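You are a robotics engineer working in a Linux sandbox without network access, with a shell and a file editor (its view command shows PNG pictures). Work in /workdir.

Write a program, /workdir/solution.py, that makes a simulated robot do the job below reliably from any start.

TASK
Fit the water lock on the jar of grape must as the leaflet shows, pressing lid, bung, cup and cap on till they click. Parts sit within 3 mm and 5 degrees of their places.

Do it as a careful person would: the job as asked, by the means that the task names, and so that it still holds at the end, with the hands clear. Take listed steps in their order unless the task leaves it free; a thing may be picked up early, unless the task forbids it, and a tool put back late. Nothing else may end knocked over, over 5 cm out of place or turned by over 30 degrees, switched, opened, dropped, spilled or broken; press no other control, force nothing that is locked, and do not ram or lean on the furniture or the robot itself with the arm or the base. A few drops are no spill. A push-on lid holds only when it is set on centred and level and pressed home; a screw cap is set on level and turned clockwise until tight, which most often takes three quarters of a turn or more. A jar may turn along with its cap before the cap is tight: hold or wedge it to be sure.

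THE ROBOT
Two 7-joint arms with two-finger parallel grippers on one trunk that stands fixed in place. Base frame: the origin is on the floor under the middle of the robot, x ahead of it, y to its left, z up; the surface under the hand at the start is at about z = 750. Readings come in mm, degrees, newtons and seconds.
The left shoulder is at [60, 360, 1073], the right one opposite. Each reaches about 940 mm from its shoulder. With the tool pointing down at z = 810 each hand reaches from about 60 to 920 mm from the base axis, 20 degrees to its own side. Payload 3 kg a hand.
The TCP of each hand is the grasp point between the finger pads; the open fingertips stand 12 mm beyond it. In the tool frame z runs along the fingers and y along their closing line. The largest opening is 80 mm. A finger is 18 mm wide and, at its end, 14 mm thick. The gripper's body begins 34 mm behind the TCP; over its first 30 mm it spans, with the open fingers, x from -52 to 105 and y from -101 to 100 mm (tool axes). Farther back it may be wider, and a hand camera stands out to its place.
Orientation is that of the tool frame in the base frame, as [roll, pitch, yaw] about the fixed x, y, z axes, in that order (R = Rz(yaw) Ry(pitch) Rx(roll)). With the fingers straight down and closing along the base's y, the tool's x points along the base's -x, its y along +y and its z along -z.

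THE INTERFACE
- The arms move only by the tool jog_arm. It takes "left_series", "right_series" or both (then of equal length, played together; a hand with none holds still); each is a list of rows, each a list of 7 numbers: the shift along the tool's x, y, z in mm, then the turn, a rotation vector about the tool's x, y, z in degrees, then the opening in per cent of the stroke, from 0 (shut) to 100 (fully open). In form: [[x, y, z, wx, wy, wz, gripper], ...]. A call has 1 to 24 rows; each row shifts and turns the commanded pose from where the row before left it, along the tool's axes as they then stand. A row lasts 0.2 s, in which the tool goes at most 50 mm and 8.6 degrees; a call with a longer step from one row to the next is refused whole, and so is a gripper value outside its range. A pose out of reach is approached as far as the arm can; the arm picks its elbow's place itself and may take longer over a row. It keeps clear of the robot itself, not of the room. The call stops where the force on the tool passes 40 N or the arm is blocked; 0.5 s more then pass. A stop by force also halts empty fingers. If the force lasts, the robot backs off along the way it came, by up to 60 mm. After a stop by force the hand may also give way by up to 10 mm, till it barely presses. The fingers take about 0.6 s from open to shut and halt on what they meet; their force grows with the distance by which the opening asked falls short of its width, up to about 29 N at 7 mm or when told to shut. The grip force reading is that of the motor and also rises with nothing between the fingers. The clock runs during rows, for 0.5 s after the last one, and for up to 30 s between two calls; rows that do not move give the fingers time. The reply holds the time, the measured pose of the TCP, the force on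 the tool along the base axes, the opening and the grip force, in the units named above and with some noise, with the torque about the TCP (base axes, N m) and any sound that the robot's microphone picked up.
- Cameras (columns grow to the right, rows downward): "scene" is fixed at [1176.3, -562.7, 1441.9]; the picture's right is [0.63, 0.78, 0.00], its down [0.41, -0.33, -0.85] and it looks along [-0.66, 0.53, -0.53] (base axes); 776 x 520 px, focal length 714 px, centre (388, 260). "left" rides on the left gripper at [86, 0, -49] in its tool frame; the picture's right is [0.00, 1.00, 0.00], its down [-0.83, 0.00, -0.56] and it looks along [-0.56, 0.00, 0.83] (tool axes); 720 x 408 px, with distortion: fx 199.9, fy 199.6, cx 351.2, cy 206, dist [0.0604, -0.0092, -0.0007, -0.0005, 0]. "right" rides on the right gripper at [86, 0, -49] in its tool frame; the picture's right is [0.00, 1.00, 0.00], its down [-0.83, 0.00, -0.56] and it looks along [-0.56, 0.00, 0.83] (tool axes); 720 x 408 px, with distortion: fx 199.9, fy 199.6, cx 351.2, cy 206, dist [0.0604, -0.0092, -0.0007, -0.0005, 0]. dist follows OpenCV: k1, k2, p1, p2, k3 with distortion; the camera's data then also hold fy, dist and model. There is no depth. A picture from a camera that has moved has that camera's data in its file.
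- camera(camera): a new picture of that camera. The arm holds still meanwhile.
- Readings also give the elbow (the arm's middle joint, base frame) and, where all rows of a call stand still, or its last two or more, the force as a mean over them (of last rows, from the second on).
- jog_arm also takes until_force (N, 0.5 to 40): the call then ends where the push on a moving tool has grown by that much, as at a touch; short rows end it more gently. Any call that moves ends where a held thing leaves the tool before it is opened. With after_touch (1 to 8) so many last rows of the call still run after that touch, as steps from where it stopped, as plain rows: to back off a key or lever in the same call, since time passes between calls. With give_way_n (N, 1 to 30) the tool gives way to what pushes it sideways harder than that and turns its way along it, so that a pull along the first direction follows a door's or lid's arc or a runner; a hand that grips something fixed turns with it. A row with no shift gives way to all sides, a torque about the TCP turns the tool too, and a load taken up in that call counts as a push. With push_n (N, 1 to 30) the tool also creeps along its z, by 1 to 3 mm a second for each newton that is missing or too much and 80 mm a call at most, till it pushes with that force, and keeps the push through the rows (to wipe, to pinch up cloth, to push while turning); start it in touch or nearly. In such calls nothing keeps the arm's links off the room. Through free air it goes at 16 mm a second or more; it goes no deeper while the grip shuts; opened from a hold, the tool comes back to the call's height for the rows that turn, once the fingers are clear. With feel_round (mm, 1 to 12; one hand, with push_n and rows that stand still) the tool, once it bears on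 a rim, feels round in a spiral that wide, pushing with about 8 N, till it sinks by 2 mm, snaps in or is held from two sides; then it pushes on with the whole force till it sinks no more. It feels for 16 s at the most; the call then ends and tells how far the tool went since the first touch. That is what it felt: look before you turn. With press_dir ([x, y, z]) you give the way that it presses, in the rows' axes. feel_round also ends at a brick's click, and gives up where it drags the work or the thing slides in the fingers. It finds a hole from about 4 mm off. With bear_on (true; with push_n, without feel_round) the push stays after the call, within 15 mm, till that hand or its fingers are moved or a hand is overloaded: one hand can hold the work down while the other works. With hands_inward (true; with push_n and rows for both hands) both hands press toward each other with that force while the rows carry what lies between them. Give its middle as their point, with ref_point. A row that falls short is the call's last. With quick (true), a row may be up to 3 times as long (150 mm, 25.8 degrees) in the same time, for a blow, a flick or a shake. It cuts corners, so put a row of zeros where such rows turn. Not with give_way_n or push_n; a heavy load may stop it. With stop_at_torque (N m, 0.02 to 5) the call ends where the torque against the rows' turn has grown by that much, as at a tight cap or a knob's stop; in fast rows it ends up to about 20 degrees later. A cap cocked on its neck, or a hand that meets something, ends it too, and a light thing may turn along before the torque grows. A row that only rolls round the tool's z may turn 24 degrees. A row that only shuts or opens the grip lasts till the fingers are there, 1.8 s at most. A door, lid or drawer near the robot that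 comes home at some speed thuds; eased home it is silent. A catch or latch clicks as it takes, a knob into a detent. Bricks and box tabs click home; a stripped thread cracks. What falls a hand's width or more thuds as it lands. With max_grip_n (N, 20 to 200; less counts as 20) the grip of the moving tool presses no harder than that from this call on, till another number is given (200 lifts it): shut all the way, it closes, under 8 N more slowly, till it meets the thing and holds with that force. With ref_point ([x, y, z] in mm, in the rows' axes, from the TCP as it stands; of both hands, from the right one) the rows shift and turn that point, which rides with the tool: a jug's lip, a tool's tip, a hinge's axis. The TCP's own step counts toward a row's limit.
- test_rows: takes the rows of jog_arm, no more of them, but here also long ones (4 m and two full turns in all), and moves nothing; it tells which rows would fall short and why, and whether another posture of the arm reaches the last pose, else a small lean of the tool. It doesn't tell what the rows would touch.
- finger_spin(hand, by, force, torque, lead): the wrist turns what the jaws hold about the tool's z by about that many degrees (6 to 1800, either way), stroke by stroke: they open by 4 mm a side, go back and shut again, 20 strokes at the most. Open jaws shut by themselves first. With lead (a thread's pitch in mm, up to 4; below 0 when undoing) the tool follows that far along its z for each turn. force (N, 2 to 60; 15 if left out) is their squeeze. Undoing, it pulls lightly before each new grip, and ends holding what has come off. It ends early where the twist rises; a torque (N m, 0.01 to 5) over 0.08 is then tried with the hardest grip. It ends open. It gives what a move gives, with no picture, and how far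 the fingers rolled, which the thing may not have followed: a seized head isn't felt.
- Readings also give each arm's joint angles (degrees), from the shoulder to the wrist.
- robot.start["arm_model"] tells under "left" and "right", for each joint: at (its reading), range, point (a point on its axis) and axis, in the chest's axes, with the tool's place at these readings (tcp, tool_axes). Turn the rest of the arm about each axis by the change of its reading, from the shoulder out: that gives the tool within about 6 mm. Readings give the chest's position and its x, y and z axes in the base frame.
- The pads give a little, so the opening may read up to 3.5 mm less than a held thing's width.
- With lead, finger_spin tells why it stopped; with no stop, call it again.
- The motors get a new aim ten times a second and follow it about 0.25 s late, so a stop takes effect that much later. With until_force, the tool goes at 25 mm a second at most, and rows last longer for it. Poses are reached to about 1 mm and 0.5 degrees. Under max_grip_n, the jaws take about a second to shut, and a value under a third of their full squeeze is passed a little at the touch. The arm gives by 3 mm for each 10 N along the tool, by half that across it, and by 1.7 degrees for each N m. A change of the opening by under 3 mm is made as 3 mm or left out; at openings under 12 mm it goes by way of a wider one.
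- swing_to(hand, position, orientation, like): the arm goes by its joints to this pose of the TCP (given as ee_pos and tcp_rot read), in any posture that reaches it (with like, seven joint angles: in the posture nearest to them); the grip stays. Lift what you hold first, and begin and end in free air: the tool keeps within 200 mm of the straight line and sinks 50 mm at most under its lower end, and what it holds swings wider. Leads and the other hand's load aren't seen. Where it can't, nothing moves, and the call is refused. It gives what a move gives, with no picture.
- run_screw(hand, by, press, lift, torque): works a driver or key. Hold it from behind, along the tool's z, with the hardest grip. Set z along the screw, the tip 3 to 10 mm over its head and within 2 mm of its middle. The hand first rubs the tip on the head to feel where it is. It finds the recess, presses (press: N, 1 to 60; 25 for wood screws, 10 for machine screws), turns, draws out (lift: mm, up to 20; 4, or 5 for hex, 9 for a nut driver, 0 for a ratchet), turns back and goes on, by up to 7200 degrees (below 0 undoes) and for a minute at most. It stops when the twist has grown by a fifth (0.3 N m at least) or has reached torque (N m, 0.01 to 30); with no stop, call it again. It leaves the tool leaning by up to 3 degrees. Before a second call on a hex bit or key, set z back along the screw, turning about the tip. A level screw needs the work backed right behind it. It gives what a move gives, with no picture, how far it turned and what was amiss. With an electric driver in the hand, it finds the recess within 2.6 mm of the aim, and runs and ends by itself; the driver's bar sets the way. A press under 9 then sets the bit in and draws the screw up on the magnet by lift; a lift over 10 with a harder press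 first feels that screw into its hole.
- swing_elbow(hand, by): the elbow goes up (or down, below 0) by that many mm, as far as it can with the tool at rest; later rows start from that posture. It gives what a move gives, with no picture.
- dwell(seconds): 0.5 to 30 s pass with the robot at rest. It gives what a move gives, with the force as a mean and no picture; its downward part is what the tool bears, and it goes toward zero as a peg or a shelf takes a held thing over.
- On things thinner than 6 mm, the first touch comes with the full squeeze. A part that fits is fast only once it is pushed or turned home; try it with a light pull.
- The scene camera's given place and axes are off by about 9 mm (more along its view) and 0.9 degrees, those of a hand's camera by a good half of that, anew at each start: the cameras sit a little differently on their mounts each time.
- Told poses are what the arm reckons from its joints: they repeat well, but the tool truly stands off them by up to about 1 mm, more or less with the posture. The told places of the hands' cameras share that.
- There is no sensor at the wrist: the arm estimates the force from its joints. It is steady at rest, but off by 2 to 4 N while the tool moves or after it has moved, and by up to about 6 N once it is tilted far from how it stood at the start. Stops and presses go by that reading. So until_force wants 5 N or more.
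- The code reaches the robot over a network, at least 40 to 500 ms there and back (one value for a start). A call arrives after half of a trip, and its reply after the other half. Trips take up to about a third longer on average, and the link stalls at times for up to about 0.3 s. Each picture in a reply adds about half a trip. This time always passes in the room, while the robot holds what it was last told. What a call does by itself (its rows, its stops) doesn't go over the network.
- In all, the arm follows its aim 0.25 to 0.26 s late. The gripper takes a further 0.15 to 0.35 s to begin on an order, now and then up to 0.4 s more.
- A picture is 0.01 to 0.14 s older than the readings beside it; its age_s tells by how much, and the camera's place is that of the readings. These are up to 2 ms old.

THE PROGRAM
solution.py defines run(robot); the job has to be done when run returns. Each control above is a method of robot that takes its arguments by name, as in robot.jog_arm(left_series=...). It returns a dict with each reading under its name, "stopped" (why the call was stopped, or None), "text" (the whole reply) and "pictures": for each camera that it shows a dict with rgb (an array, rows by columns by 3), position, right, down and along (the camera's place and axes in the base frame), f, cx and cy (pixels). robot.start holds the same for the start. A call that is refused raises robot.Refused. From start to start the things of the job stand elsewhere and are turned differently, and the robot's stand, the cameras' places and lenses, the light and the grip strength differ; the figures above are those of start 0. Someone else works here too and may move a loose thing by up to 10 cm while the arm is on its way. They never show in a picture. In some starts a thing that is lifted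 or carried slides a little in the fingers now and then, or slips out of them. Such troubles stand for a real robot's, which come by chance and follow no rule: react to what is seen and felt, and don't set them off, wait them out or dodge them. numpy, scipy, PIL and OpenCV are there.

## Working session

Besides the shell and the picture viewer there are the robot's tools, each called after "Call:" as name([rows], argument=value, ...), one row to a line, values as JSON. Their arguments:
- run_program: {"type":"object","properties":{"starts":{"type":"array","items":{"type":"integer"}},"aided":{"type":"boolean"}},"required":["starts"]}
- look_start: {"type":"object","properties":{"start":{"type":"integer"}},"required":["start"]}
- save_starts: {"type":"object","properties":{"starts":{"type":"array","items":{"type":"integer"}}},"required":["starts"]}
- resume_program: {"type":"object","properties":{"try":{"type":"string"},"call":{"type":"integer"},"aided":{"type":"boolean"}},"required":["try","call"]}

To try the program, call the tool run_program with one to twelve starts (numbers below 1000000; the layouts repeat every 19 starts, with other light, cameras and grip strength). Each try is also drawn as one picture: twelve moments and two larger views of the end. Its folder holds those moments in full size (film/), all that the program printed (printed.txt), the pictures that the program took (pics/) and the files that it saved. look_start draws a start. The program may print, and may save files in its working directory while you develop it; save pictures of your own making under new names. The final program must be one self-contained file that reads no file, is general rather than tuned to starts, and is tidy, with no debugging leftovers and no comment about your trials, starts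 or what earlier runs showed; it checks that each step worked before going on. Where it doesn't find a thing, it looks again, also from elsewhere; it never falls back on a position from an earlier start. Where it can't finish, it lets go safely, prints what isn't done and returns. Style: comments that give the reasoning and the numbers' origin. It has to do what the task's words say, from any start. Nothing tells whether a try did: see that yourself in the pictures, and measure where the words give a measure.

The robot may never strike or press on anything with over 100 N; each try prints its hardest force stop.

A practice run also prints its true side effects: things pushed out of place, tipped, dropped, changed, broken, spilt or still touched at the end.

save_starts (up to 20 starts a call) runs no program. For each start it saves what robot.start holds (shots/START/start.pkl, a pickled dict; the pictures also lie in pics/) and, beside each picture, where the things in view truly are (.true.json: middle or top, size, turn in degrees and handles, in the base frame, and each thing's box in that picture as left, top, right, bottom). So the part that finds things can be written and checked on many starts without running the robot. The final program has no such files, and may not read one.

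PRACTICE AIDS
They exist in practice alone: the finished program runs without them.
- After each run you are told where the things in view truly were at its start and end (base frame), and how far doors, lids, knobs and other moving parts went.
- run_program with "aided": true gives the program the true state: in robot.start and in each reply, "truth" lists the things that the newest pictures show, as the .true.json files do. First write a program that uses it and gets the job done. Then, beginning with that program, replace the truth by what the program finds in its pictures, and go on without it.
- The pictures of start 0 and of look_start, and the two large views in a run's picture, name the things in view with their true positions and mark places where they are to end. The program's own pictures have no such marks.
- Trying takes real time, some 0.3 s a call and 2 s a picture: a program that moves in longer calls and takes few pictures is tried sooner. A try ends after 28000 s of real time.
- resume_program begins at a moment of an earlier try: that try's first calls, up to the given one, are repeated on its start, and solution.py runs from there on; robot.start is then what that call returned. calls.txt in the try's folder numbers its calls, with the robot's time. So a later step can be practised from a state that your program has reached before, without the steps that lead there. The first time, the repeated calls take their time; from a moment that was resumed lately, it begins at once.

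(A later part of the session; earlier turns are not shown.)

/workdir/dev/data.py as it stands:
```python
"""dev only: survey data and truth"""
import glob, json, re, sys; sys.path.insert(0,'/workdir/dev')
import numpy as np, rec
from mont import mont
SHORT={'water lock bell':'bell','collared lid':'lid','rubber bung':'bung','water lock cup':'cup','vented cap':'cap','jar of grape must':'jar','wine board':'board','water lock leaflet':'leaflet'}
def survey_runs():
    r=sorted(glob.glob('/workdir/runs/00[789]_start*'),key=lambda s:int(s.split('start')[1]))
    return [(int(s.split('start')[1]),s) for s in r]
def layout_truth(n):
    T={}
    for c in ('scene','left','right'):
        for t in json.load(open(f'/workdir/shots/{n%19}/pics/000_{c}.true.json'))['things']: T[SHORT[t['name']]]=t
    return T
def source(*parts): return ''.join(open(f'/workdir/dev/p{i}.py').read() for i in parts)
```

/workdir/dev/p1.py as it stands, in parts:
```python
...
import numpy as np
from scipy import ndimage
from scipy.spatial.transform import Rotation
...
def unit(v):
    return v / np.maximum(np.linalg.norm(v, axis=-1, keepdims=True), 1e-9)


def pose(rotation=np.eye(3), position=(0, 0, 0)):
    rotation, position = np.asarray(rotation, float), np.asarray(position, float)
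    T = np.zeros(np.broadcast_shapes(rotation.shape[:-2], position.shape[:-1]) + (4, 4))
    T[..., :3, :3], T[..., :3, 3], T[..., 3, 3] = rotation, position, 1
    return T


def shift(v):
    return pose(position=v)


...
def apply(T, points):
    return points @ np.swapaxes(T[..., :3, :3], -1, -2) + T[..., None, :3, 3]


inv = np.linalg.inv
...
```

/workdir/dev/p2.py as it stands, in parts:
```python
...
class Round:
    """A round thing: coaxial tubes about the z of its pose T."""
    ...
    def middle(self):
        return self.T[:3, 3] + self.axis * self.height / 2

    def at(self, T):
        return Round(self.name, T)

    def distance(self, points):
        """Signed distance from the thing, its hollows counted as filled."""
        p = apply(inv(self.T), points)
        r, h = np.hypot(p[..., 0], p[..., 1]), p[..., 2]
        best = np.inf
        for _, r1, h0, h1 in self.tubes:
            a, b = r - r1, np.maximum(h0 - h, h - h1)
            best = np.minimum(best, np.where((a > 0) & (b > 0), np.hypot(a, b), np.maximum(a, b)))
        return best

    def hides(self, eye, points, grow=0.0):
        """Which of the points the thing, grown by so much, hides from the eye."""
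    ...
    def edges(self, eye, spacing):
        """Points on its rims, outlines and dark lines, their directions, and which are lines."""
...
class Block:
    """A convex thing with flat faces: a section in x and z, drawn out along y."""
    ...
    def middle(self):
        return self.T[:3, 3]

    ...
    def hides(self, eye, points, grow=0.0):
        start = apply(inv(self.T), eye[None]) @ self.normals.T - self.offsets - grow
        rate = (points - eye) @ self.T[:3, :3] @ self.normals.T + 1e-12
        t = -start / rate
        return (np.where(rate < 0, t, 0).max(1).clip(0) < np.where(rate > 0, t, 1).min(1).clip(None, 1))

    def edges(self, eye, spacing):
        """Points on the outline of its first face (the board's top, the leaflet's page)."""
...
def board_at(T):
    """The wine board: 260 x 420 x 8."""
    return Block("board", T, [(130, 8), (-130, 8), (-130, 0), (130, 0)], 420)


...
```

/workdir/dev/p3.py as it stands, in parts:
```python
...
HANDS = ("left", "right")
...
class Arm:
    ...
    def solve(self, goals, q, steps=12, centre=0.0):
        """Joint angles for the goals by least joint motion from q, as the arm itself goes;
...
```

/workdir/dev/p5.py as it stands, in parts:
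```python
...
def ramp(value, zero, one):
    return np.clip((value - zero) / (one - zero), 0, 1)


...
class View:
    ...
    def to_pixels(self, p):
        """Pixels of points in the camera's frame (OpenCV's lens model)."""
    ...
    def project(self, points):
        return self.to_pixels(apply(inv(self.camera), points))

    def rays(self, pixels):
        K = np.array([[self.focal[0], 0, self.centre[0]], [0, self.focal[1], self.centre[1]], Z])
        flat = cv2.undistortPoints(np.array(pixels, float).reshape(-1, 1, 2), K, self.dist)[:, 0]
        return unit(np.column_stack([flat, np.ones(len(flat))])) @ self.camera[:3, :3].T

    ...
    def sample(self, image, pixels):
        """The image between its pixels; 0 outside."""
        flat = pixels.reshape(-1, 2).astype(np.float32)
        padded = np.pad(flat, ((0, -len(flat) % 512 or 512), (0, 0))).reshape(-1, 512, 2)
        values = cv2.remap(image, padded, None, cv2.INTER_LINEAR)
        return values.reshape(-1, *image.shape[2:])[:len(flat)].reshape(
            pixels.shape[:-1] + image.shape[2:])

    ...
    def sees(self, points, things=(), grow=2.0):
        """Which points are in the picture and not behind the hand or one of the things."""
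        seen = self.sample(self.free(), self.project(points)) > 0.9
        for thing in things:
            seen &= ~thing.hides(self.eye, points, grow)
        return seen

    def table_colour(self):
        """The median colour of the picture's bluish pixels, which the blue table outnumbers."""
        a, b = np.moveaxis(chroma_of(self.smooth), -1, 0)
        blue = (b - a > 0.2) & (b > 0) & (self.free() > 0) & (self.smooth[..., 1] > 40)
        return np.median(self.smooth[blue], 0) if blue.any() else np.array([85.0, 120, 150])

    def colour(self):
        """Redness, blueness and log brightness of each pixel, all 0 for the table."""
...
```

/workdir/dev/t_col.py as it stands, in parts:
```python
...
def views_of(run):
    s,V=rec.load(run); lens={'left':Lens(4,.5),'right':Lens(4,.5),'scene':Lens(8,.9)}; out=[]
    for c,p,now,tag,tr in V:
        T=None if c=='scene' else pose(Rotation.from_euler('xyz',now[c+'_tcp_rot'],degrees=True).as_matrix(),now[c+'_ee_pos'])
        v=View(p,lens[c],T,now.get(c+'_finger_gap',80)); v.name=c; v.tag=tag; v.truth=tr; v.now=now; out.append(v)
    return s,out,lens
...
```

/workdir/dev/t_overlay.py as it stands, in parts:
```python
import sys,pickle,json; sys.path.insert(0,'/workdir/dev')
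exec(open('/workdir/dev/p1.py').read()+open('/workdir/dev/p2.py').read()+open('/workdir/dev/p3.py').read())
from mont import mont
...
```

```bash
cd /workdir; cat >> dev/p5.py <<'EOF'

    def tint(self, name):
        """How well each pixel has a thing's colour, 0 to 1.

        Measured (redness, blueness): table (0, 0), cup (0.13, -0.12), lid and paper (0.23, -0.18),
        wood (0.41, -0.48), must (0.65, 0.03), bung (1.2, -0.31), cap (-0.5, -0.74),
        bell (-0.25, 0.4).  The limits lie between these."""
        if name not in self.cache:
            a, b, bright = self.colour()
            self.cache[name] = {
                "jar": lambda: ramp(a, 0.36, 0.48) * ramp(a, 0.95, 0.8) * ramp(b, -0.2, -0.08)
                * ramp(bright, -0.7, -0.5),
                "bung": lambda: ramp(a, 0.72, 0.92) * ramp(a + b, 0.3, 0.5),
                "cap": lambda: ramp(-a - b, 0.3, 0.6) * ramp(-b, 0.15, 0.35),
                "bell": lambda: ramp(b - 0.5 * a, 0.17, 0.32) * ramp(a, 0.2, 0.1),
                "lid": lambda: ramp(np.hypot(a - 0.24, b + 0.19), 0.13, 0.07) * ramp(bright, -0.7, -0.3),
                "cup": lambda: ramp(np.hypot(a - 0.13, b + 0.12), 0.14, 0.05) * ramp(bright, -0.6, -0.3),
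                "board": lambda: ramp(np.hypot(a - 0.45, b + 0.5), 0.3, 0.18),
                "holder": lambda: ramp(np.hypot(a - 0.52, b + 0.52), 0.3, 0.18),
                "leaflet": lambda: ramp(np.hypot(a - 0.25, b + 0.19), 0.16, 0.09),
            }[name]().astype(np.float32)
        return self.cache[name]


# -------------------------------------------------------------------------- fitting the models


def match_edges(view, thing, things, reach):
    """Look for a thing's edges within reach pixels of where its pose puts them.

    Gives the visible edge points, their normals in the picture, how far along its normal each
    edge was found, how much each find counts (0 for none), and which points lie on the outline."""
    eye, focal = view.eye, view.focal[0]
    mm_per_pixel = np.linalg.norm(thing.middle - eye) / focal
    points, along, dark = thing.edges(eye, np.clip(2.5 * mm_per_pixel, 1.5, 5))
    keep = view.sees(points, [t for t in things if t is not thing], 1.5 * mm_per_pixel)
    keep &= ~thing.hides(eye, points, -0.2)
    points, along, dark = points[keep], along[keep], dark[keep]
    if not len(points):
        return points, np.zeros((0, 2)), np.zeros(0), np.zeros(0), np.zeros(0, bool)
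    pixels = view.project(points)
    tangent = unit(view.project(points + 0.3 * along) - pixels)
    normal = tangent[:, ::-1] * [1, -1]
    # Rays that pass the point on either side tell whether it is on the outline, and which way in.
    ahead, behind = (thing.hides(eye, eye + 3000 * view.rays(pixels + s * normal)) for s in (1, -1))
    inward = np.where(dark, 0, ahead.astype(int) - behind)

    offsets = np.arange(-reach - 5, reach + 5.1, 0.5)
    across = pixels[:, None] + offsets[:, None] * normal[:, None]
    profile = np.mean([view.sample(view.smooth, across + s * tangent[:, None]) for s in (-1, 0, 1)], 0)

    def both_sides(values, by):
        return np.roll(values, by, 1), np.roll(values, -by, 1)

    step = np.subtract(*both_sides(profile, 1))
    # Shadows and highlights are grey steps, so a change of hue counts for more.
    strength = np.sqrt(np.mean(step ** 2, -1) + 2 * np.var(step, -1))
    grey = profile.mean(-1)
    line_width = 3 if thing.name == "jar" else 1.2
    sides = both_sides(grey, int(np.clip(round(line_width / mm_per_pixel + 3), 4, 8)))
    ridge = (np.mean(sides, 0) - grey) * (np.minimum(*sides) > grey + 2)
    strength = np.where(dark[:, None], ridge / 2, strength)
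    tint = view.sample(view.tint(thing.name), across)
    contrast = -inward[:, None] * np.subtract(*both_sides(tint, 4))
    trust = np.where(inward[:, None] != 0, 0.15 + contrast.clip(0), 1)
    before, after = both_sides(strength, 1)
    peak = (strength >= before) & (strength > after) & (np.abs(offsets) <= reach) & (strength > 1.5)
    score = peak * np.sqrt(strength.clip(0, 25)) * trust * np.exp(-(offsets / reach) ** 2)
    i = np.arange(len(points)), score.argmax(1)
    bend = np.minimum(before[i] + after[i] - 2 * strength[i], -1e-6)
    found = offsets[i[1]] + np.clip(0.25 * (before[i] - after[i]) / bend, -0.25, 0.25)
    weight = (score[i] > 0) * ramp(strength[i], 1, 5) * np.minimum(1, 0.25 + trust[i])
    outline = (inward != 0) | dark
    # Inner edges have one colour on both sides and are easily mixed up: they only fine-tune.
    return points, normal, found, weight * np.where(outline, 1, 0.4 * (reach < 3)), outline


class Guess:
    """Things that move as one in a fit, and how far (mm, degrees) they may be from their poses.

    The poses of held things are in the tool frame."""

    def __init__(self, things, mm, degrees, held=False):
        self.things, self.held = [thing for thing in things], held
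        self.pivot = things[0].middle
        self.information = np.diag(1 / np.r_[np.broadcast_to(mm, 3),
                                             np.radians(np.broadcast_to(degrees, 3))] ** 2)
        self.change = np.zeros(6)
        self.seen, self.agreement = 0, 0.0      # outline points in view; the share that fit

    def seen_in(self, view):
        return [t.at(view.tool @ t.T) for t in self.things] if self.held else self.things

    def step(self, change):
        pivot = self.pivot + self.change[:3]
        motion = shift(pivot) @ small_motion(change) @ shift(-pivot)
        self.things = [t.at(motion @ t.T) for t in self.things]
        self.change += change


def small_motion(change):
    return pose(Rotation.from_rotvec(change[3:]).as_matrix(), change[:3])


def fit(guesses, views, others=(), reaches=(5, 3, 2, 1.5), calibrate=False):
    """Move the guesses till their edges lie on those in the views (robust least squares).

    With calibrate, the cameras' mounting errors are found as well and kept for later fits.  That
    needs views from hands that are turned differently; each may be off by the arm's own error."""
    lenses = list({id(view.lens): view.lens for view in views}.values()) if calibrate else []
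    drifting = list(views) if calibrate else []
    drift_information = np.diag(np.repeat([1 / 0.4, 1 / np.radians(0.06)], 3) ** 2)
    priors = ([g.information for g in guesses] + [lens.information for lens in lenses]
              + [drift_information] * len(drifting))
    prior = linalg.block_diag(*priors)
    total = np.concatenate([g.change for g in guesses] + [np.zeros(6 * len(lenses + drifting))])
    for reach in reaches:
        rows, misses, weights, tally = [], [], [], np.zeros((len(guesses), 2))
        for v, view in enumerate(views):
            shown = [g.seen_in(view) for g in guesses]
            things = [*others, *itertools.chain(*shown)]
            to_camera = inv(view.camera)
            for k, guess in enumerate(guesses):
                for thing in shown[k]:
                    points, normal, found, weight, outline = match_edges(view, thing, things, reach)
                    tally[k] += outline.sum(), np.sum(outline * weight * (np.abs(found) < 1))
                    p = apply(to_camera, points)
                    # How far each point slides along its normal for a mm along the camera's axes.
                    slide = np.column_stack([np.sum((view.to_pixels(p + 0.1 * axis) - view.to_pixels(p))
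                                                    * normal, 1) / 0.1 for axis in (X, Y, Z)])
                    frame = to_camera @ view.tool if guess.held else to_camera
                    own = slide @ frame[:3, :3]
                    lever = apply(inv(frame), p) - guess.pivot - guess.change[:3]
                    J = np.zeros((len(p), len(priors), 6))
                    J[:, k] = np.hstack([own, np.cross(lever, own)])
                    if calibrate:
                        of_camera = -np.hstack([slide, np.cross(p, slide)])
                        J[:, len(guesses) + lenses.index(view.lens)] = of_camera
                        J[:, len(guesses) + len(lenses) + v] = of_camera * (not guess.held)
                    rows.append(J.reshape(len(p), len(prior)))
                    misses.append(found)
                    weights.append(weight)
        J, miss, weight = np.vstack(rows), np.concatenate(misses), np.concatenate(weights)
        change = np.zeros(len(prior))
        for scale in np.geomspace(reach, max(0.4, reach / 4), 5):
            # An edge is found to 0.3 px, but neighbours err alike: each counts as 1 px.
            w = weight / (1 + ((miss - J @ change) / scale) ** 2) ** 1.5
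            information = prior + J.T @ (J * w[:, None])
            change = np.linalg.solve(information, J.T @ (w * miss) - prior @ total)
        total += change
        changes = iter(change.reshape(-1, 6))
        for guess, (seen, agreed) in zip(guesses, tally):
            guess.step(next(changes))
            guess.seen, guess.agreement = seen, agreed / max(seen, 1)
        for lens in lenses:
            lens.error = lens.error @ small_motion(next(changes))
        for view in drifting:
            view.drift = view.drift @ small_motion(next(changes))
    spread = np.linalg.inv(information)
    for k, lens in enumerate(lenses, len(guesses)):
        lens.information = np.linalg.inv(spread[6 * k:6 * k + 6, 6 * k:6 * k + 6])


EOF
python3 - <<'EOF'
import re
p=open('/workdir/dev/p1.py').read().replace('from scipy import ndimage','from scipy import linalg, ndimage'); open('/workdir/dev/p1.py','w').write(p)
p=open('/workdir/dev/p2.py').read().replace('''    def distance(self, points):
        return (apply(inv(self.T), points) @ self.normals.T''','''    def at(self, T):
        return Block(self.name, T, self.section, self.width)

    def distance(self, points):
        return (apply(inv(self.T), points) @ self.normals.T'''); open('/workdir/dev/p2.py','w').write(p)
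EOF
cat > dev/t_fit.py <<'EOF'
from t_col import *
import time
def draw(v,things,focus,half=40,zoom=4,reach=2):
    c=v.project(focus.middle[None])[0]; 
    M=np.array([[zoom,0,zoom*(half-c[0])],[0,zoom,zoom*(half-c[1])]])
    im=cv2.warpAffine(v.rgb,M,(int(2*half*zoom),)*2,flags=cv2.INTER_CUBIC).clip(0,255).astype(np.uint8)
    for t in things:
        if t.name in('leaflet',) and t is not focus: continue
        P,n,f,w,o=match_edges(v,t,things,reach)
        if not len(P): continue
        for u,fi,wi in zip(v.project(P),f,w):
            cv2.circle(im,tuple((M@[*u,1]).round().astype(int)),1,(0,255,0) if wi>0.2 and abs(fi)<0.7 else (255,255,0) if wi>0.2 else (255,0,0),-1)
    return im
def truth_things(n):
    T=layout_truth(n); j=T['jar']; sg=np.sign(j['yaw'])
    out={'jar':Round('jar',shift([*j['centre'][:2],758])),'board':board_at(shift([j['centre'][0]+20*sg,j['centre'][1],750]))}
    out['holder']=Round('holder',shift(out['board'].middle+[-70*sg,120*sg,8]))
    for k in('lid','bung','bell','cap'):
        if T[k]['tilt']==0: out[k]=Round(k,shift([*T[k]['centre'][:2],758]))
    return out
if __name__=='__main__':
  for n,run in survey_runs()[:10]:
    s,V,lens=views_of(run); V=V[:6]
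    for c in HANDS: lens[c].table_colour=np.median([v.table_colour() for v in V if v.name==c],0)
    TT=truth_things(n); t0=time.time()
    G={k:Guess([t],(10,10,0.5 if k=='board' else 3),(.1,.1,3) if k in('board','jar','holder') else 5) for k,t in TT.items()}
    fit(list(G.values()),V,reaches=(9,6,4,3,2,1.5),calibrate=True)
    print(n,round(time.time()-t0,1),*[f"{k}{np.round(g.things[0].middle-TT[k].middle,1)}{g.agreement:.2f}" for k,g in G.items()])
    print('    ',*[f"{np.round(lens[c].error[:3,3],1)} {Rotation.from_matrix(lens[c].error[:3,:3]).as_rotvec(degrees=True).round(2)} sd{np.sqrt(np.diag(inv(lens[c].information)))[:3].round(1)}" for c in HANDS])
EOF
cd dev; python3 t_fit.py
```

```text
19 0.4 jar[-0.  -0.3  0.4]0.94 board[ 0.2 -0.2  0.2]0.87 holder[ 0.  -5.9  0. ]0.14 bung[ 0.5 -0.5 -1. ]0.98 bell[ 1.  -0.4 -2.2]0.87
     [ 7.  -0.3  7.4] [0.26 0.29 0.06] sd[0.7 0.7 0.6] [-3.4 -0.   1.8] [-0.79  0.52 -0.34] sd[0.8 0.8 0.6]
20 0.6 jar[-0.1  0.4  1. ]0.92 board[-0.   0.1  0.1]0.97 holder[ 4.6  4.8 -1.2]0.32 lid[ 0.2 -0.4 -0.4]0.96 bung[ 0.2 -0.3 -0.4]0.97 bell[ 0.5  0.2 -1.1]0.93 cap[ 0.6  0.3 -0.5]1.00
     [ 0.8 -0.1 -0.2] [0.11 0.11 0.83] sd[0.7 0.7 0.6] [-1.5 -2.4  5.3] [-0.02 -0.01  0.35] sd[0.7 0.7 0.6]
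21 0.5 jar[-0.6 -1.1  0.6]0.94 board[-0.6 -1.7 -0. ]0.94 holder[-15.2   6.1   1.2]0.27 lid[-0.4 -2.2 -0.1]0.95 bung[-0.7 -1.8 -0.7]0.95 cap[-0.2 -1.3 -0.9]1.00
     [-1.3 -1.4  4.6] [-0.2  -0.25 -0.07] sd[0.7 0.7 0.6] [ 5.6 -0.5 -4.9] [-0.12 -0.5  -0.1 ] sd[0.8 0.7 0.6]
22 0.6 jar[-0.8  0.2  1.3]0.91 board[-1.2 -0.4  0.1]0.94 holder[ 2.8 -5.9 -1.1]0.13 lid[-2.6 -0.5 -0.2]0.96 bung[-0.2 -0.4 -0. ]0.97 bell[-2.9 -1.3 -1.1]0.88 cap[ 0.5 -1.  -0.1]0.99
     [ 2.8 -3.2  1.6] [ 0.22 -0.38  0.34] sd[0.7 0.7 0.6] [-0.3  1.   3.2] [ 0.03 -0.54  0.27] sd[0.7 0.7 0.6]
23 0.5 jar[ 0.8 -0.3  0.9]0.91 board[ 0.8  0.  -0.1]0.99 holder[ 9.8  5.  -0.7]0.36 lid[ 2.2 -0.9 -0.7]0.94 bung[ 1.   0.5 -0.7]0.94 cap[ 0.6  1.1 -0.4]0.96
     [ 1.2 -1.9  4.9] [-0.18  0.63 -0.72] sd[0.7 0.7 0.6] [  0.8  -3.4 -15.5] [-0.15  0.04 -0.25] sd[0.8 0.8 0.6]
24 0.6 jar[-0.6 -0.2  0.9]0.91 board[-1.1 -0.2 -0. ]0.96 holder[-14.3   7.4  -0.7]0.13 lid[-1.2 -0.7 -0.5]0.92 bung[-0.6 -0.2 -1.4]0.96 bell[-1.3  0.1 -2.3]0.90 cap[-0.1 -0.5 -1.2]0.99
     [  2.3  -5.7 -17.1] [-0.51 -0.16 -0.07] sd[0.8 0.8 0.6] [-0.5 -5.7 -2.9] [-0.07 -0.19  0.37] sd[0.8 0.8 0.6]
25 0.4 jar[ 0.1 -0.6  0.6]0.93 board[ 0.2 -0.9 -0. ]0.85 holder[-3.7  5.  -1. ]0.12 bung[-0.2 -0.9 -0.7]0.96 bell[ 0.  -1.2 -1.7]0.95
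     [ 2.1 -0.1  3.3] [-0.38 -0.53 -0.48] sd[0.8 0.8 0.6] [ -1.1   1.4 -10.1] [-0.43  0.03  0.91] sd[0.8 0.8 0.6]
26 0.5 jar[-0.7 -0.3  0.7]0.88 board[-0.9 -0.1  0.1]0.95 holder[13.1 -0.5 -1.1]0.27 lid[-1.3  0.7 -0.8]0.98 bung[-1.  -0.8 -0.4]0.98 cap[-0.7 -0.6 -0.7]1.00
     [-0.  -2.7  5.2] [-0.76 -0.09 -0.07] sd[0.7 0.8 0.6] [-6.  -0.7 -2.4] [-0.18 -0.04 -0.34] sd[0.7 0.8 0.6]
27 0.6 jar[0.2 0.2 0.8]0.92 board[0.3 0.1 0. ]0.97 holder[ 9.8  5.7 -0.7]0.45 lid[ 0.9 -0.4 -0.6]0.96 bung[-0.2  0.7 -0.9]0.97 bell[ 0.7  0.  -1.5]0.92 cap[ 0.3  0.5 -0.9]0.97
     [-0.2 -0.2  0.1] [-0.24  0.16 -0.07] sd[0.7 0.7 0.6] [ 4.2  1.2 -3.8] [ 0.22  0.14 -0.34] sd[0.8 0.7 0.6]
28 0.6 jar[ 0.2 -0.4  1.1]0.89 board[ 0.4  0.1 -0. ]0.93 holder[-8.4 -5.6 -0.8]0.42 lid[-0.3  0.6 -0.4]0.96 bung[ 0.6 -0.5 -0.5]0.98 bell[-0.3  0.2 -1.1]0.94
     [ 0.9 -6.9 -4.4] [-0.25  0.36 -0.48] sd[0.8 0.8 0.6] [-4.1  0.7 -3.6] [-0.07  0.18 -0.27] sd[0.7 0.8 0.6]
```

```bash
cd /workdir; ls; ls dev; cat dev/p1.py dev/p2.py dev/p3.py
```

```text
dev
pics
runs
shots
solution.py
start0
__pycache__
base.py
data.py
leaf.png
m0.png
m1.png
m2.png
m3.png
m4.png
mont.py
p1.py
p2.py
p3.py
p4.py
p5.py
parts.png
rec.py
t_col.py
t_fit.py
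t_overlay.py
v.png
v2.png
x_survey.py
"""Fit the water lock on the jar of grape must.

The leaflet's order: lid on the jar, bung into the lid's collar, the cup's stem into the bung,
bell (closed end up) into the cup, cap on the cup.  All but the bell are pressed till they click.

Every part is round, so each is modelled as a few coaxial tubes.  The same models serve to
measure a part (their edges are fitted to the hand cameras' pictures), to tell what hides what,
and to keep the hand and arm clear.  Units are mm, degrees, newtons and pixels; a pose is a
4 x 4 matrix, in the base frame unless said otherwise.
"""
import itertools

import cv2
import numpy as np
from scipy import linalg, ndimage
from scipy.spatial.transform import Rotation

# ------------------------------------------------------------------------------------ geometry

X, Y, Z = np.eye(3)


def unit(v):
    return v / np.maximum(np.linalg.norm(v, axis=-1, keepdims=True), 1e-9)


def pose(rotation=np.eye(3), position=(0, 0, 0)):
    rotation, position = np.asarray(rotation, float), np.asarray(position, float)
    T = np.zeros(np.broadcast_shapes(rotation.shape[:-2], position.shape[:-1]) + (4, 4))
    T[..., :3, :3], T[..., :3, 3], T[..., 3, 3] = rotation, position, 1
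    return T


def shift(v):
    return pose(position=v)


def turn(axis, degrees):
    """The pose that turns about an axis through the origin; degrees may be an array."""
    angle = np.radians(np.asarray(degrees, float))[..., None, None]
    K = np.cross(np.eye(3), axis)
    return pose(np.eye(3) + np.sin(angle) * K + (1 - np.cos(angle)) * (K @ K))


def moved(T, v):
    """T shifted by v along the base's axes."""
    return shift(v) @ T


def apply(T, points):
    return points @ np.swapaxes(T[..., :3, :3], -1, -2) + T[..., None, :3, 3]


inv = np.linalg.inv


def angle_between(a, b):
    return np.degrees(np.arccos(np.clip(np.sum(unit(a) * unit(b), -1), -1, 1)))


def axis_pose(position, axis):
    """A pose whose z is the given axis and whose y is level."""
    z = unit(np.asarray(axis, float))
    y = unit(np.cross(Z, z)) if abs(z[2]) < 0.9999 else unit(np.cross(z, X))
    return pose(np.column_stack([np.cross(y, z), y, z]), position)


def tool_down(yaw, tilt):
    """Fingers down, camera toward the robot at yaw 0; a tilt above 0 lowers the camera's side."""
    return turn(Z, yaw) @ pose(np.diag([-1.0, 1, -1])) @ turn(Y, -np.asarray(tilt, float))


def blend(A, B, count):
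    """count poses evenly along the straight way from A (left out) to B."""
    u = np.arange(1, count + 1)[:, None] / count
    w = Rotation.from_matrix(A[:3, :3].T @ B[:3, :3]).as_rotvec()
    return pose(A[:3, :3] @ Rotation.from_rotvec(u * w).as_matrix(),
                A[:3, 3] + u * (B[:3, 3] - A[:3, 3]))


def gap_between(A, B):
    """How far two poses lie apart: (mm, degrees)."""
    return (np.linalg.norm(A[:3, 3] - B[:3, 3]),
            np.degrees(Rotation.from_matrix(A[:3, :3].T @ B[:3, :3]).magnitude()))


# -------------------------------------------------------------------------------------- things

TABLE = 750.0                # the task's height of the work surface
BOARD = TABLE + 8            # top of the wine board

# Tubes as (inner radius, outer radius, from, to) up the part's own axis, as the part sits in the
# finished lock.  The sizes were measured in close pictures and with the jaws.
TUBES = {
    "jar": [(0, 56, 0, 128), (0, 50, 128, 142), (0, 41, 142, 165)],
    "lid": [(41.5, 44.5, 0, 10), (13, 44.5, 10, 13), (13, 19, 13, 29)],
    "bung": [(5.5, 12, 0, 14), (5.5, 17, 14, 26)],
    "cup": [(0, 4.7, 0, 26), (0, 21, 26, 29), (19.5, 21, 29, 81)],
    "bell": [(9.5, 11.5, 0, 38), (0, 11.5, 38, 40)],
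    "cap": [(21.7, 24, 0, 11), (0, 24, 11, 14)],
    "holder": [(5.5, 19, 0, 28)],
}
# Dark lines as (radius, height): the glass jar's rim and the clear cup's fill line.
LINES = {"jar": [(39.5, 165)], "cup": [(21.2, 54)]}
# Height of each part's foot over the jar's foot when the part is home.
SEAT = {"lid": 155.0, "bung": 170.0, "cup": 171.0, "bell": 200.0, "cap": 241.0}
ORDER = list(SEAT)


class Round:
    """A round thing: coaxial tubes about the z of its pose T."""

    def __init__(self, name, T):
        self.name, self.T = name, T
        self.tubes = np.array(TUBES[name], float)
        self.radius, self.height = self.tubes[:, 1].max(), self.tubes[:, 3].max()

    @property
    def axis(self):
        return self.T[:3, 2]

    @property
    def middle(self):
        return self.T[:3, 3] + self.axis * self.height / 2

    def at(self, T):
        return Round(self.name, T)

    def distance(self, points):
        """Signed distance from the thing, its hollows counted as filled."""
        p = apply(inv(self.T), points)
        r, h = np.hypot(p[..., 0], p[..., 1]), p[..., 2]
        best = np.inf
        for _, r1, h0, h1 in self.tubes:
            a, b = r - r1, np.maximum(h0 - h, h - h1)
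            best = np.minimum(best, np.where((a > 0) & (b > 0), np.hypot(a, b), np.maximum(a, b)))
        return best

    def hides(self, eye, points, grow=0.0):
        """Which of the points the thing, grown by so much, hides from the eye."""
        o = apply(inv(self.T), eye[None])[0]
        d = apply(inv(self.T), points) - o
        a = d[:, 0] ** 2 + d[:, 1] ** 2 + 1e-12
        mid = -(d[:, :2] @ o[:2]) / a
        miss = o[:2] @ o[:2] - a * mid ** 2       # squared distance of the ray from the axis
        dz = np.where(np.abs(d[:, 2]) < 1e-9, 1e-9, d[:, 2])
        hit = np.zeros(len(points), bool)
        for r0, r1, h0, h1 in self.tubes:
            ta, tb = (h0 - grow - o[2]) / dz, (h1 + grow - o[2]) / dz
            half = np.sqrt(np.maximum((r1 + grow) ** 2 - miss, 0) / a)
            t0 = np.maximum(np.maximum(np.minimum(ta, tb), mid - half), 0)
            t1 = np.minimum(np.minimum(np.maximum(ta, tb), mid + half), 1)
            bore = np.sqrt(np.maximum(max(r0 - grow, 0) ** 2 * (r0 > 0) - miss, 0) / a)
            hit |= (t1 > t0) & ((t0 < mid - bore) | (t1 > mid + bore))
        return hit

    def edges(self, eye, spacing):
        """Points on its rims, outlines and dark lines, their directions, and which are lines."""
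        o = apply(inv(self.T), eye[None])[0]
        points, along, dark = [], [], []
        rims = {(r, h) for r0, r1, h0, h1 in self.tubes for r in (r0, r1) for h in (h0, h1) if r}
        # Where two tubes of one radius meet there is no rim.
        for lower, upper in zip(self.tubes, self.tubes[1:]):
            rims -= {(r, lower[3]) for r in lower[:2] if r in upper[:2]}
        walls = self.tubes
        if self.name == "jar":                    # bare glass has no edges to rely on
            rims, walls = set(), []
        rings = [(r, h, False) for r, h in sorted(rims)]
        for r, h, is_line in rings + [(r, h, True) for r, h in LINES.get(self.name, [])]:
            a = np.linspace(0, 2 * np.pi, max(12, int(2 * np.pi * r / spacing)), endpoint=False)
            points.append(np.column_stack([r * np.cos(a), r * np.sin(a), np.full(len(a), h)]))
            along.append(np.column_stack([-np.sin(a), np.cos(a), 0 * a]))
            dark += [is_line] * len(a)
        for _, r, h0, h1 in walls:
            if np.hypot(o[0], o[1]) > 1.05 * r:
                count = max(1, int((h1 - h0) / spacing))
                h = h0 + (np.arange(count) + 0.5) * (h1 - h0) / count
                for side in (-1, 1):
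                    a = np.arctan2(o[1], o[0]) + side * np.arccos(r / np.hypot(o[0], o[1]))
                    points.append(np.outer(h, Z) + [r * np.cos(a), r * np.sin(a), 0])
                    along.append(np.tile(Z, (count, 1)))
                    dark += [False] * count
        return apply(self.T, np.vstack(points)), np.vstack(along) @ self.T[:3, :3].T, np.array(dark)

    def balls(self):
        """Balls (x, y, z, radius) in its own frame that cover it, for carrying it past things."""
        return np.array([[(r - 4) * np.cos(a), (r - 4) * np.sin(a), h, 7]
                         for _, r, h0, h1 in self.tubes for h in np.arange(h0 + 3, h1 + 1, 10)
                         for a in np.linspace(0, 2 * np.pi, int(r / 2) + 1, endpoint=False)])

    def lowest(self):
        """Height of its lowest point."""
        lean = np.sqrt(max(0.0, 1 - self.axis[2] ** 2))
        return self.T[2, 3] + min(h * self.axis[2] - r * lean
                                  for _, r, h0, h1 in self.tubes for h in (h0, h1))


class Block:
    """A convex thing with flat faces: a section in x and z, drawn out along y."""

    def __init__(self, name, T, section, width):
        self.name, self.T = name, T
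        self.section, self.width = np.array(section, float), width
        step = np.roll(self.section, -1, 0) - self.section
        normals = unit(np.column_stack([step[:, 1], 0 * step[:, 0], -step[:, 0]]))
        self.normals = np.vstack([normals, Y, -Y])
        self.offsets = np.r_[np.sum(normals[:, ::2] * self.section, 1), width / 2, width / 2]

    @property
    def middle(self):
        return self.T[:3, 3]

    def at(self, T):
        return Block(self.name, T, self.section, self.width)

    def distance(self, points):
        return (apply(inv(self.T), points) @ self.normals.T - self.offsets).max(-1)

    def hides(self, eye, points, grow=0.0):
        start = apply(inv(self.T), eye[None]) @ self.normals.T - self.offsets - grow
        rate = (points - eye) @ self.T[:3, :3] @ self.normals.T + 1e-12
        t = -start / rate
        return (np.where(rate < 0, t, 0).max(1).clip(0) < np.where(rate > 0, t, 1).min(1).clip(None, 1))

    def edges(self, eye, spacing):
        """Points on the outline of its first face (the board's top, the leaflet's page)."""
        (x0, z0), (x1, z1) = self.section[:2]
        w = self.width / 2
        corners = np.array([[x0, -w, z0], [x1, -w, z1], [x1, w, z1], [x0, w, z0]])
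        points, along = [], []
        for a, b in zip(corners, np.roll(corners, -1, 0)):
            count = max(4, int(np.linalg.norm(b - a) / (3 * spacing)))
            points.append(a + np.outer((np.arange(count) + 0.5) / count, b - a))
            along.append(np.tile(unit(b - a), (count, 1)))
        points = apply(self.T, np.vstack(points))
        return points, np.vstack(along) @ self.T[:3, :3].T, np.zeros(len(points), bool)


def board_at(T):
    """The wine board: 260 x 420 x 8."""
    return Block("board", T, [(130, 8), (-130, 8), (-130, 0), (130, 0)], 420)


def leaflet_at(T):
    """The leaflet: a leaning A3 page on a stand 193 deep and 265 high; it faces its own +x."""
    return Block("leaflet", T, [(0, 0), (-134, 265), (-193, 0)], 420)


# ---------------------------------------------------------------------------- the robot's shape

HANDS = ("left", "right")
SIDE = {"left": 1, "right": -1}
CAMERA_AT = np.array([86.0, 0, -49])            # the hand camera in the tool frame, as given
CAMERA_ALONG = unit(np.array([-0.56, 0, 0.83]))
FINGER_TIP, FINGER_HALF = 12.0, 9.0             # tips beyond the TCP; half a finger's width


def grid_of_balls(xs, ys, zs, radius):
    return [(x, y, z, radius) for x in xs for y in ys for z in zs]


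def finger_balls(gap):
    """Balls (x, y, z, radius) in the tool frame that fill both fingers at an opening."""
    one = np.array(grid_of_balls((-7.5, 0, 7.5), (1.5, 7, 12.5), (10.5, 5, -1), 2.0)
                   + grid_of_balls((-3, 3), (8,), (-6,), 7.5)
                   + grid_of_balls((-3, 3), (13,), (-15,), 8.0)
                   + grid_of_balls((-3, 3), (18,), (-26,), 9.0)) + [0, gap / 2, 0, 0]
    return np.vstack([one, one * [1, -1, 1, 1]])


def hand_balls(hand):
    """The same for the gripper's body, camera and last wrist link, with 3 mm to spare."""
    return np.array(
        grid_of_balls((-11, 11), np.linspace(-89, 89, 11), (-47,), 16)           # body, low end
        + grid_of_balls((-16, 16), np.linspace(-85, 85, 9), (-70, -90, -108), 19)
        + grid_of_balls((-41,), (-7, 7), (-48, -64, -80), 14)                    # box on its back
        + [(90, 0, -56, 25), (70, 0, -72, 14), (55, 0, -83, 14), (40, 0, -94, 14)]    # camera
        + grid_of_balls((0,), (0,), (-128, -160, -190, -220, -250), 51)          # wrist
        + grid_of_balls((-14, 14), (SIDE[hand] * 42, SIDE[hand] * 62), (-128,), 31), float)


class Arm:
    """Kinematics of one arm from robot.start["arm_model"]; every method takes batches."""

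    def __init__(self, hand, start):
        model = start["arm_model"][hand]
        chest = pose(np.array(start["chest axes"]).T, start["chest position"])
        self.hand = hand
        self.zero = np.array(model["at"])
        self.low, self.high = np.array(model["range"]).T
        self.points = apply(chest, np.array(model["point"]))
        self.axes = unit(np.array(model["axis"]) @ chest[:3, :3].T)
        self.tool = chest @ pose(Rotation.from_matrix(np.array(model["tool_axes"]).T).as_matrix(),
                                 model["tcp"])
        self.shoulder = self.points[0]

    def forward(self, q):
        """Tool poses, and a point and the axis of each joint."""
        T, points, axes = np.tile(np.eye(4), (len(q), 1, 1)), [], []
        for j, (point, axis) in enumerate(zip(self.points, self.axes)):
            points.append(T[:, :3, :3] @ point + T[:, :3, 3])
            axes.append(T[:, :3, :3] @ axis)
            T = T @ shift(point) @ turn(axis, q[:, j] - self.zero[j]) @ shift(-point)
        return T @ self.tool, np.stack(points, 1), np.stack(axes, 1)

    def jacobian(self, q):
        """Tool poses and Jacobians; 300 mm count as much as one radian."""
        T, points, axes = self.forward(q)
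        sweep = np.cross(axes, T[:, None, :3, 3] - points) / 300
        return T, np.concatenate([sweep, axes], 2).transpose(0, 2, 1)

    def solve(self, goals, q, steps=12, centre=0.0):
        """Joint angles for the goals by least joint motion from q, as the arm itself goes;
        centre also draws the joints away from their ends.  Gives them and which goals are met."""
        q = np.array(np.broadcast_to(q, (len(goals), 7)), float)
        middle, half = (self.low + self.high) / 2, (self.high - self.low) / 2
        for step in range(steps + 1):
            T, J = self.jacobian(q)
            twist = Rotation.from_matrix(goals[:, :3, :3] @ T[:, :3, :3].transpose(0, 2, 1))
            error = np.hstack([(goals - T)[:, :3, 3] / 300, twist.as_rotvec()])
            if step == steps:
                return q, np.linalg.norm(error, axis=1) < 0.002
            pull = -centre * (step < steps - 5) * ((q - middle) / half) ** 5
            rest = error[..., None] - J @ pull[..., None]
            Jt = J.transpose(0, 2, 1)
            dq = pull + (Jt @ np.linalg.solve(J @ Jt + 1e-3 * np.eye(6), rest))[..., 0]
            dq *= np.minimum(1, 0.4 / np.abs(dq).max(1).clip(1e-9))[:, None]
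            q = np.clip(q + np.degrees(dq), self.low + 4, self.high - 4)

    def seeds(self, goals, swivel):
        """Elbow-up postures that point at the goals, with the last joint turned to suit."""
        wrist = goals[:, :3, 3] - 200 * goals[:, :3, 2] - self.shoulder
        bearing = -SIDE[self.hand] * np.degrees(np.arctan2(wrist[:, 1], wrist[:, 0]))
        q = np.tile([0, 15.0, swivel, 100, 0, 65, 0], (len(goals), 1))
        q[:, 0] = bearing - swivel
        T, _, axes = self.forward(q)
        have, want, axis = T[:, :3, 1], goals[:, :3, 1], axes[:, 6]
        roll = np.degrees(np.arctan2(np.sum(np.cross(have, want) * axis, 1), np.sum(have * want, 1)))
        middle = (self.low[6] + self.high[6]) / 2
        q[:, 6] = (roll - middle + 180) % 360 - 180 + middle
        return np.clip(q, self.low + 4, self.high - 4)

    def strain(self, q):
        """A cost that is 0 for an easy posture and grows near joint ends and singular postures."""
        room = np.minimum(q - self.low, self.high - q).min(1)
        weakest = np.linalg.svd(self.jacobian(q)[1], compute_uv=False)[:, -1]
        return 3 * np.clip(1 - room / 25, 0, 1) ** 2 + 8 * np.clip(1 - weakest / 0.3, 0, 1) ** 2

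    def balls(self, q):
        """Tool poses, and balls that cover the links from the wrist to the shoulder."""
        T, points, axes = self.forward(q)
        shoulder, elbow, wrist = points[:, 0], points[:, 3], points[:, 4]
        fore = axes[:, 4] * np.sign(np.sum(axes[:, 4] * (wrist - elbow), 1))[:, None]
        # The forearm bulges 130 mm to the inner side at the wrist, along the wrist's hinge.
        inner = axes[:, 5] * -SIDE[self.hand] * np.sign(self.axes[5, 1])
        balls = [(wrist + inner * side - fore * back, radius) for side, back, radius in (
            (0, 0, 62), (45, 0, 58), (80, 0, 56), (80, 50, 54), (65, 100, 54), (45, 150, 58),
            (15, 200, 66), (0, 260, 66), (0, 320, 68), (0, 384, 72))]
        balls += [((wrist + T[:, :3, 3] - 207 * T[:, :3, 2]) / 2, 58)]
        balls += [(elbow + axes[:, 3] * side, 70) for side in (-50, 50)]
        balls += [(shoulder + u * (points[:, 2] - shoulder), 85) for u in (0, 0.33, 0.67, 1)]
        return T, np.stack([c for c, _ in balls], 1), np.array([r for _, r in balls], float)


def clearance(centres, radii, things):
    """Least distance of each batch of balls from the table and the things."""
    distance = centres[..., 2] - TABLE
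    for thing in things:
        distance = np.minimum(distance, thing.distance(centres))
    return (distance - radii).min(-1)
```

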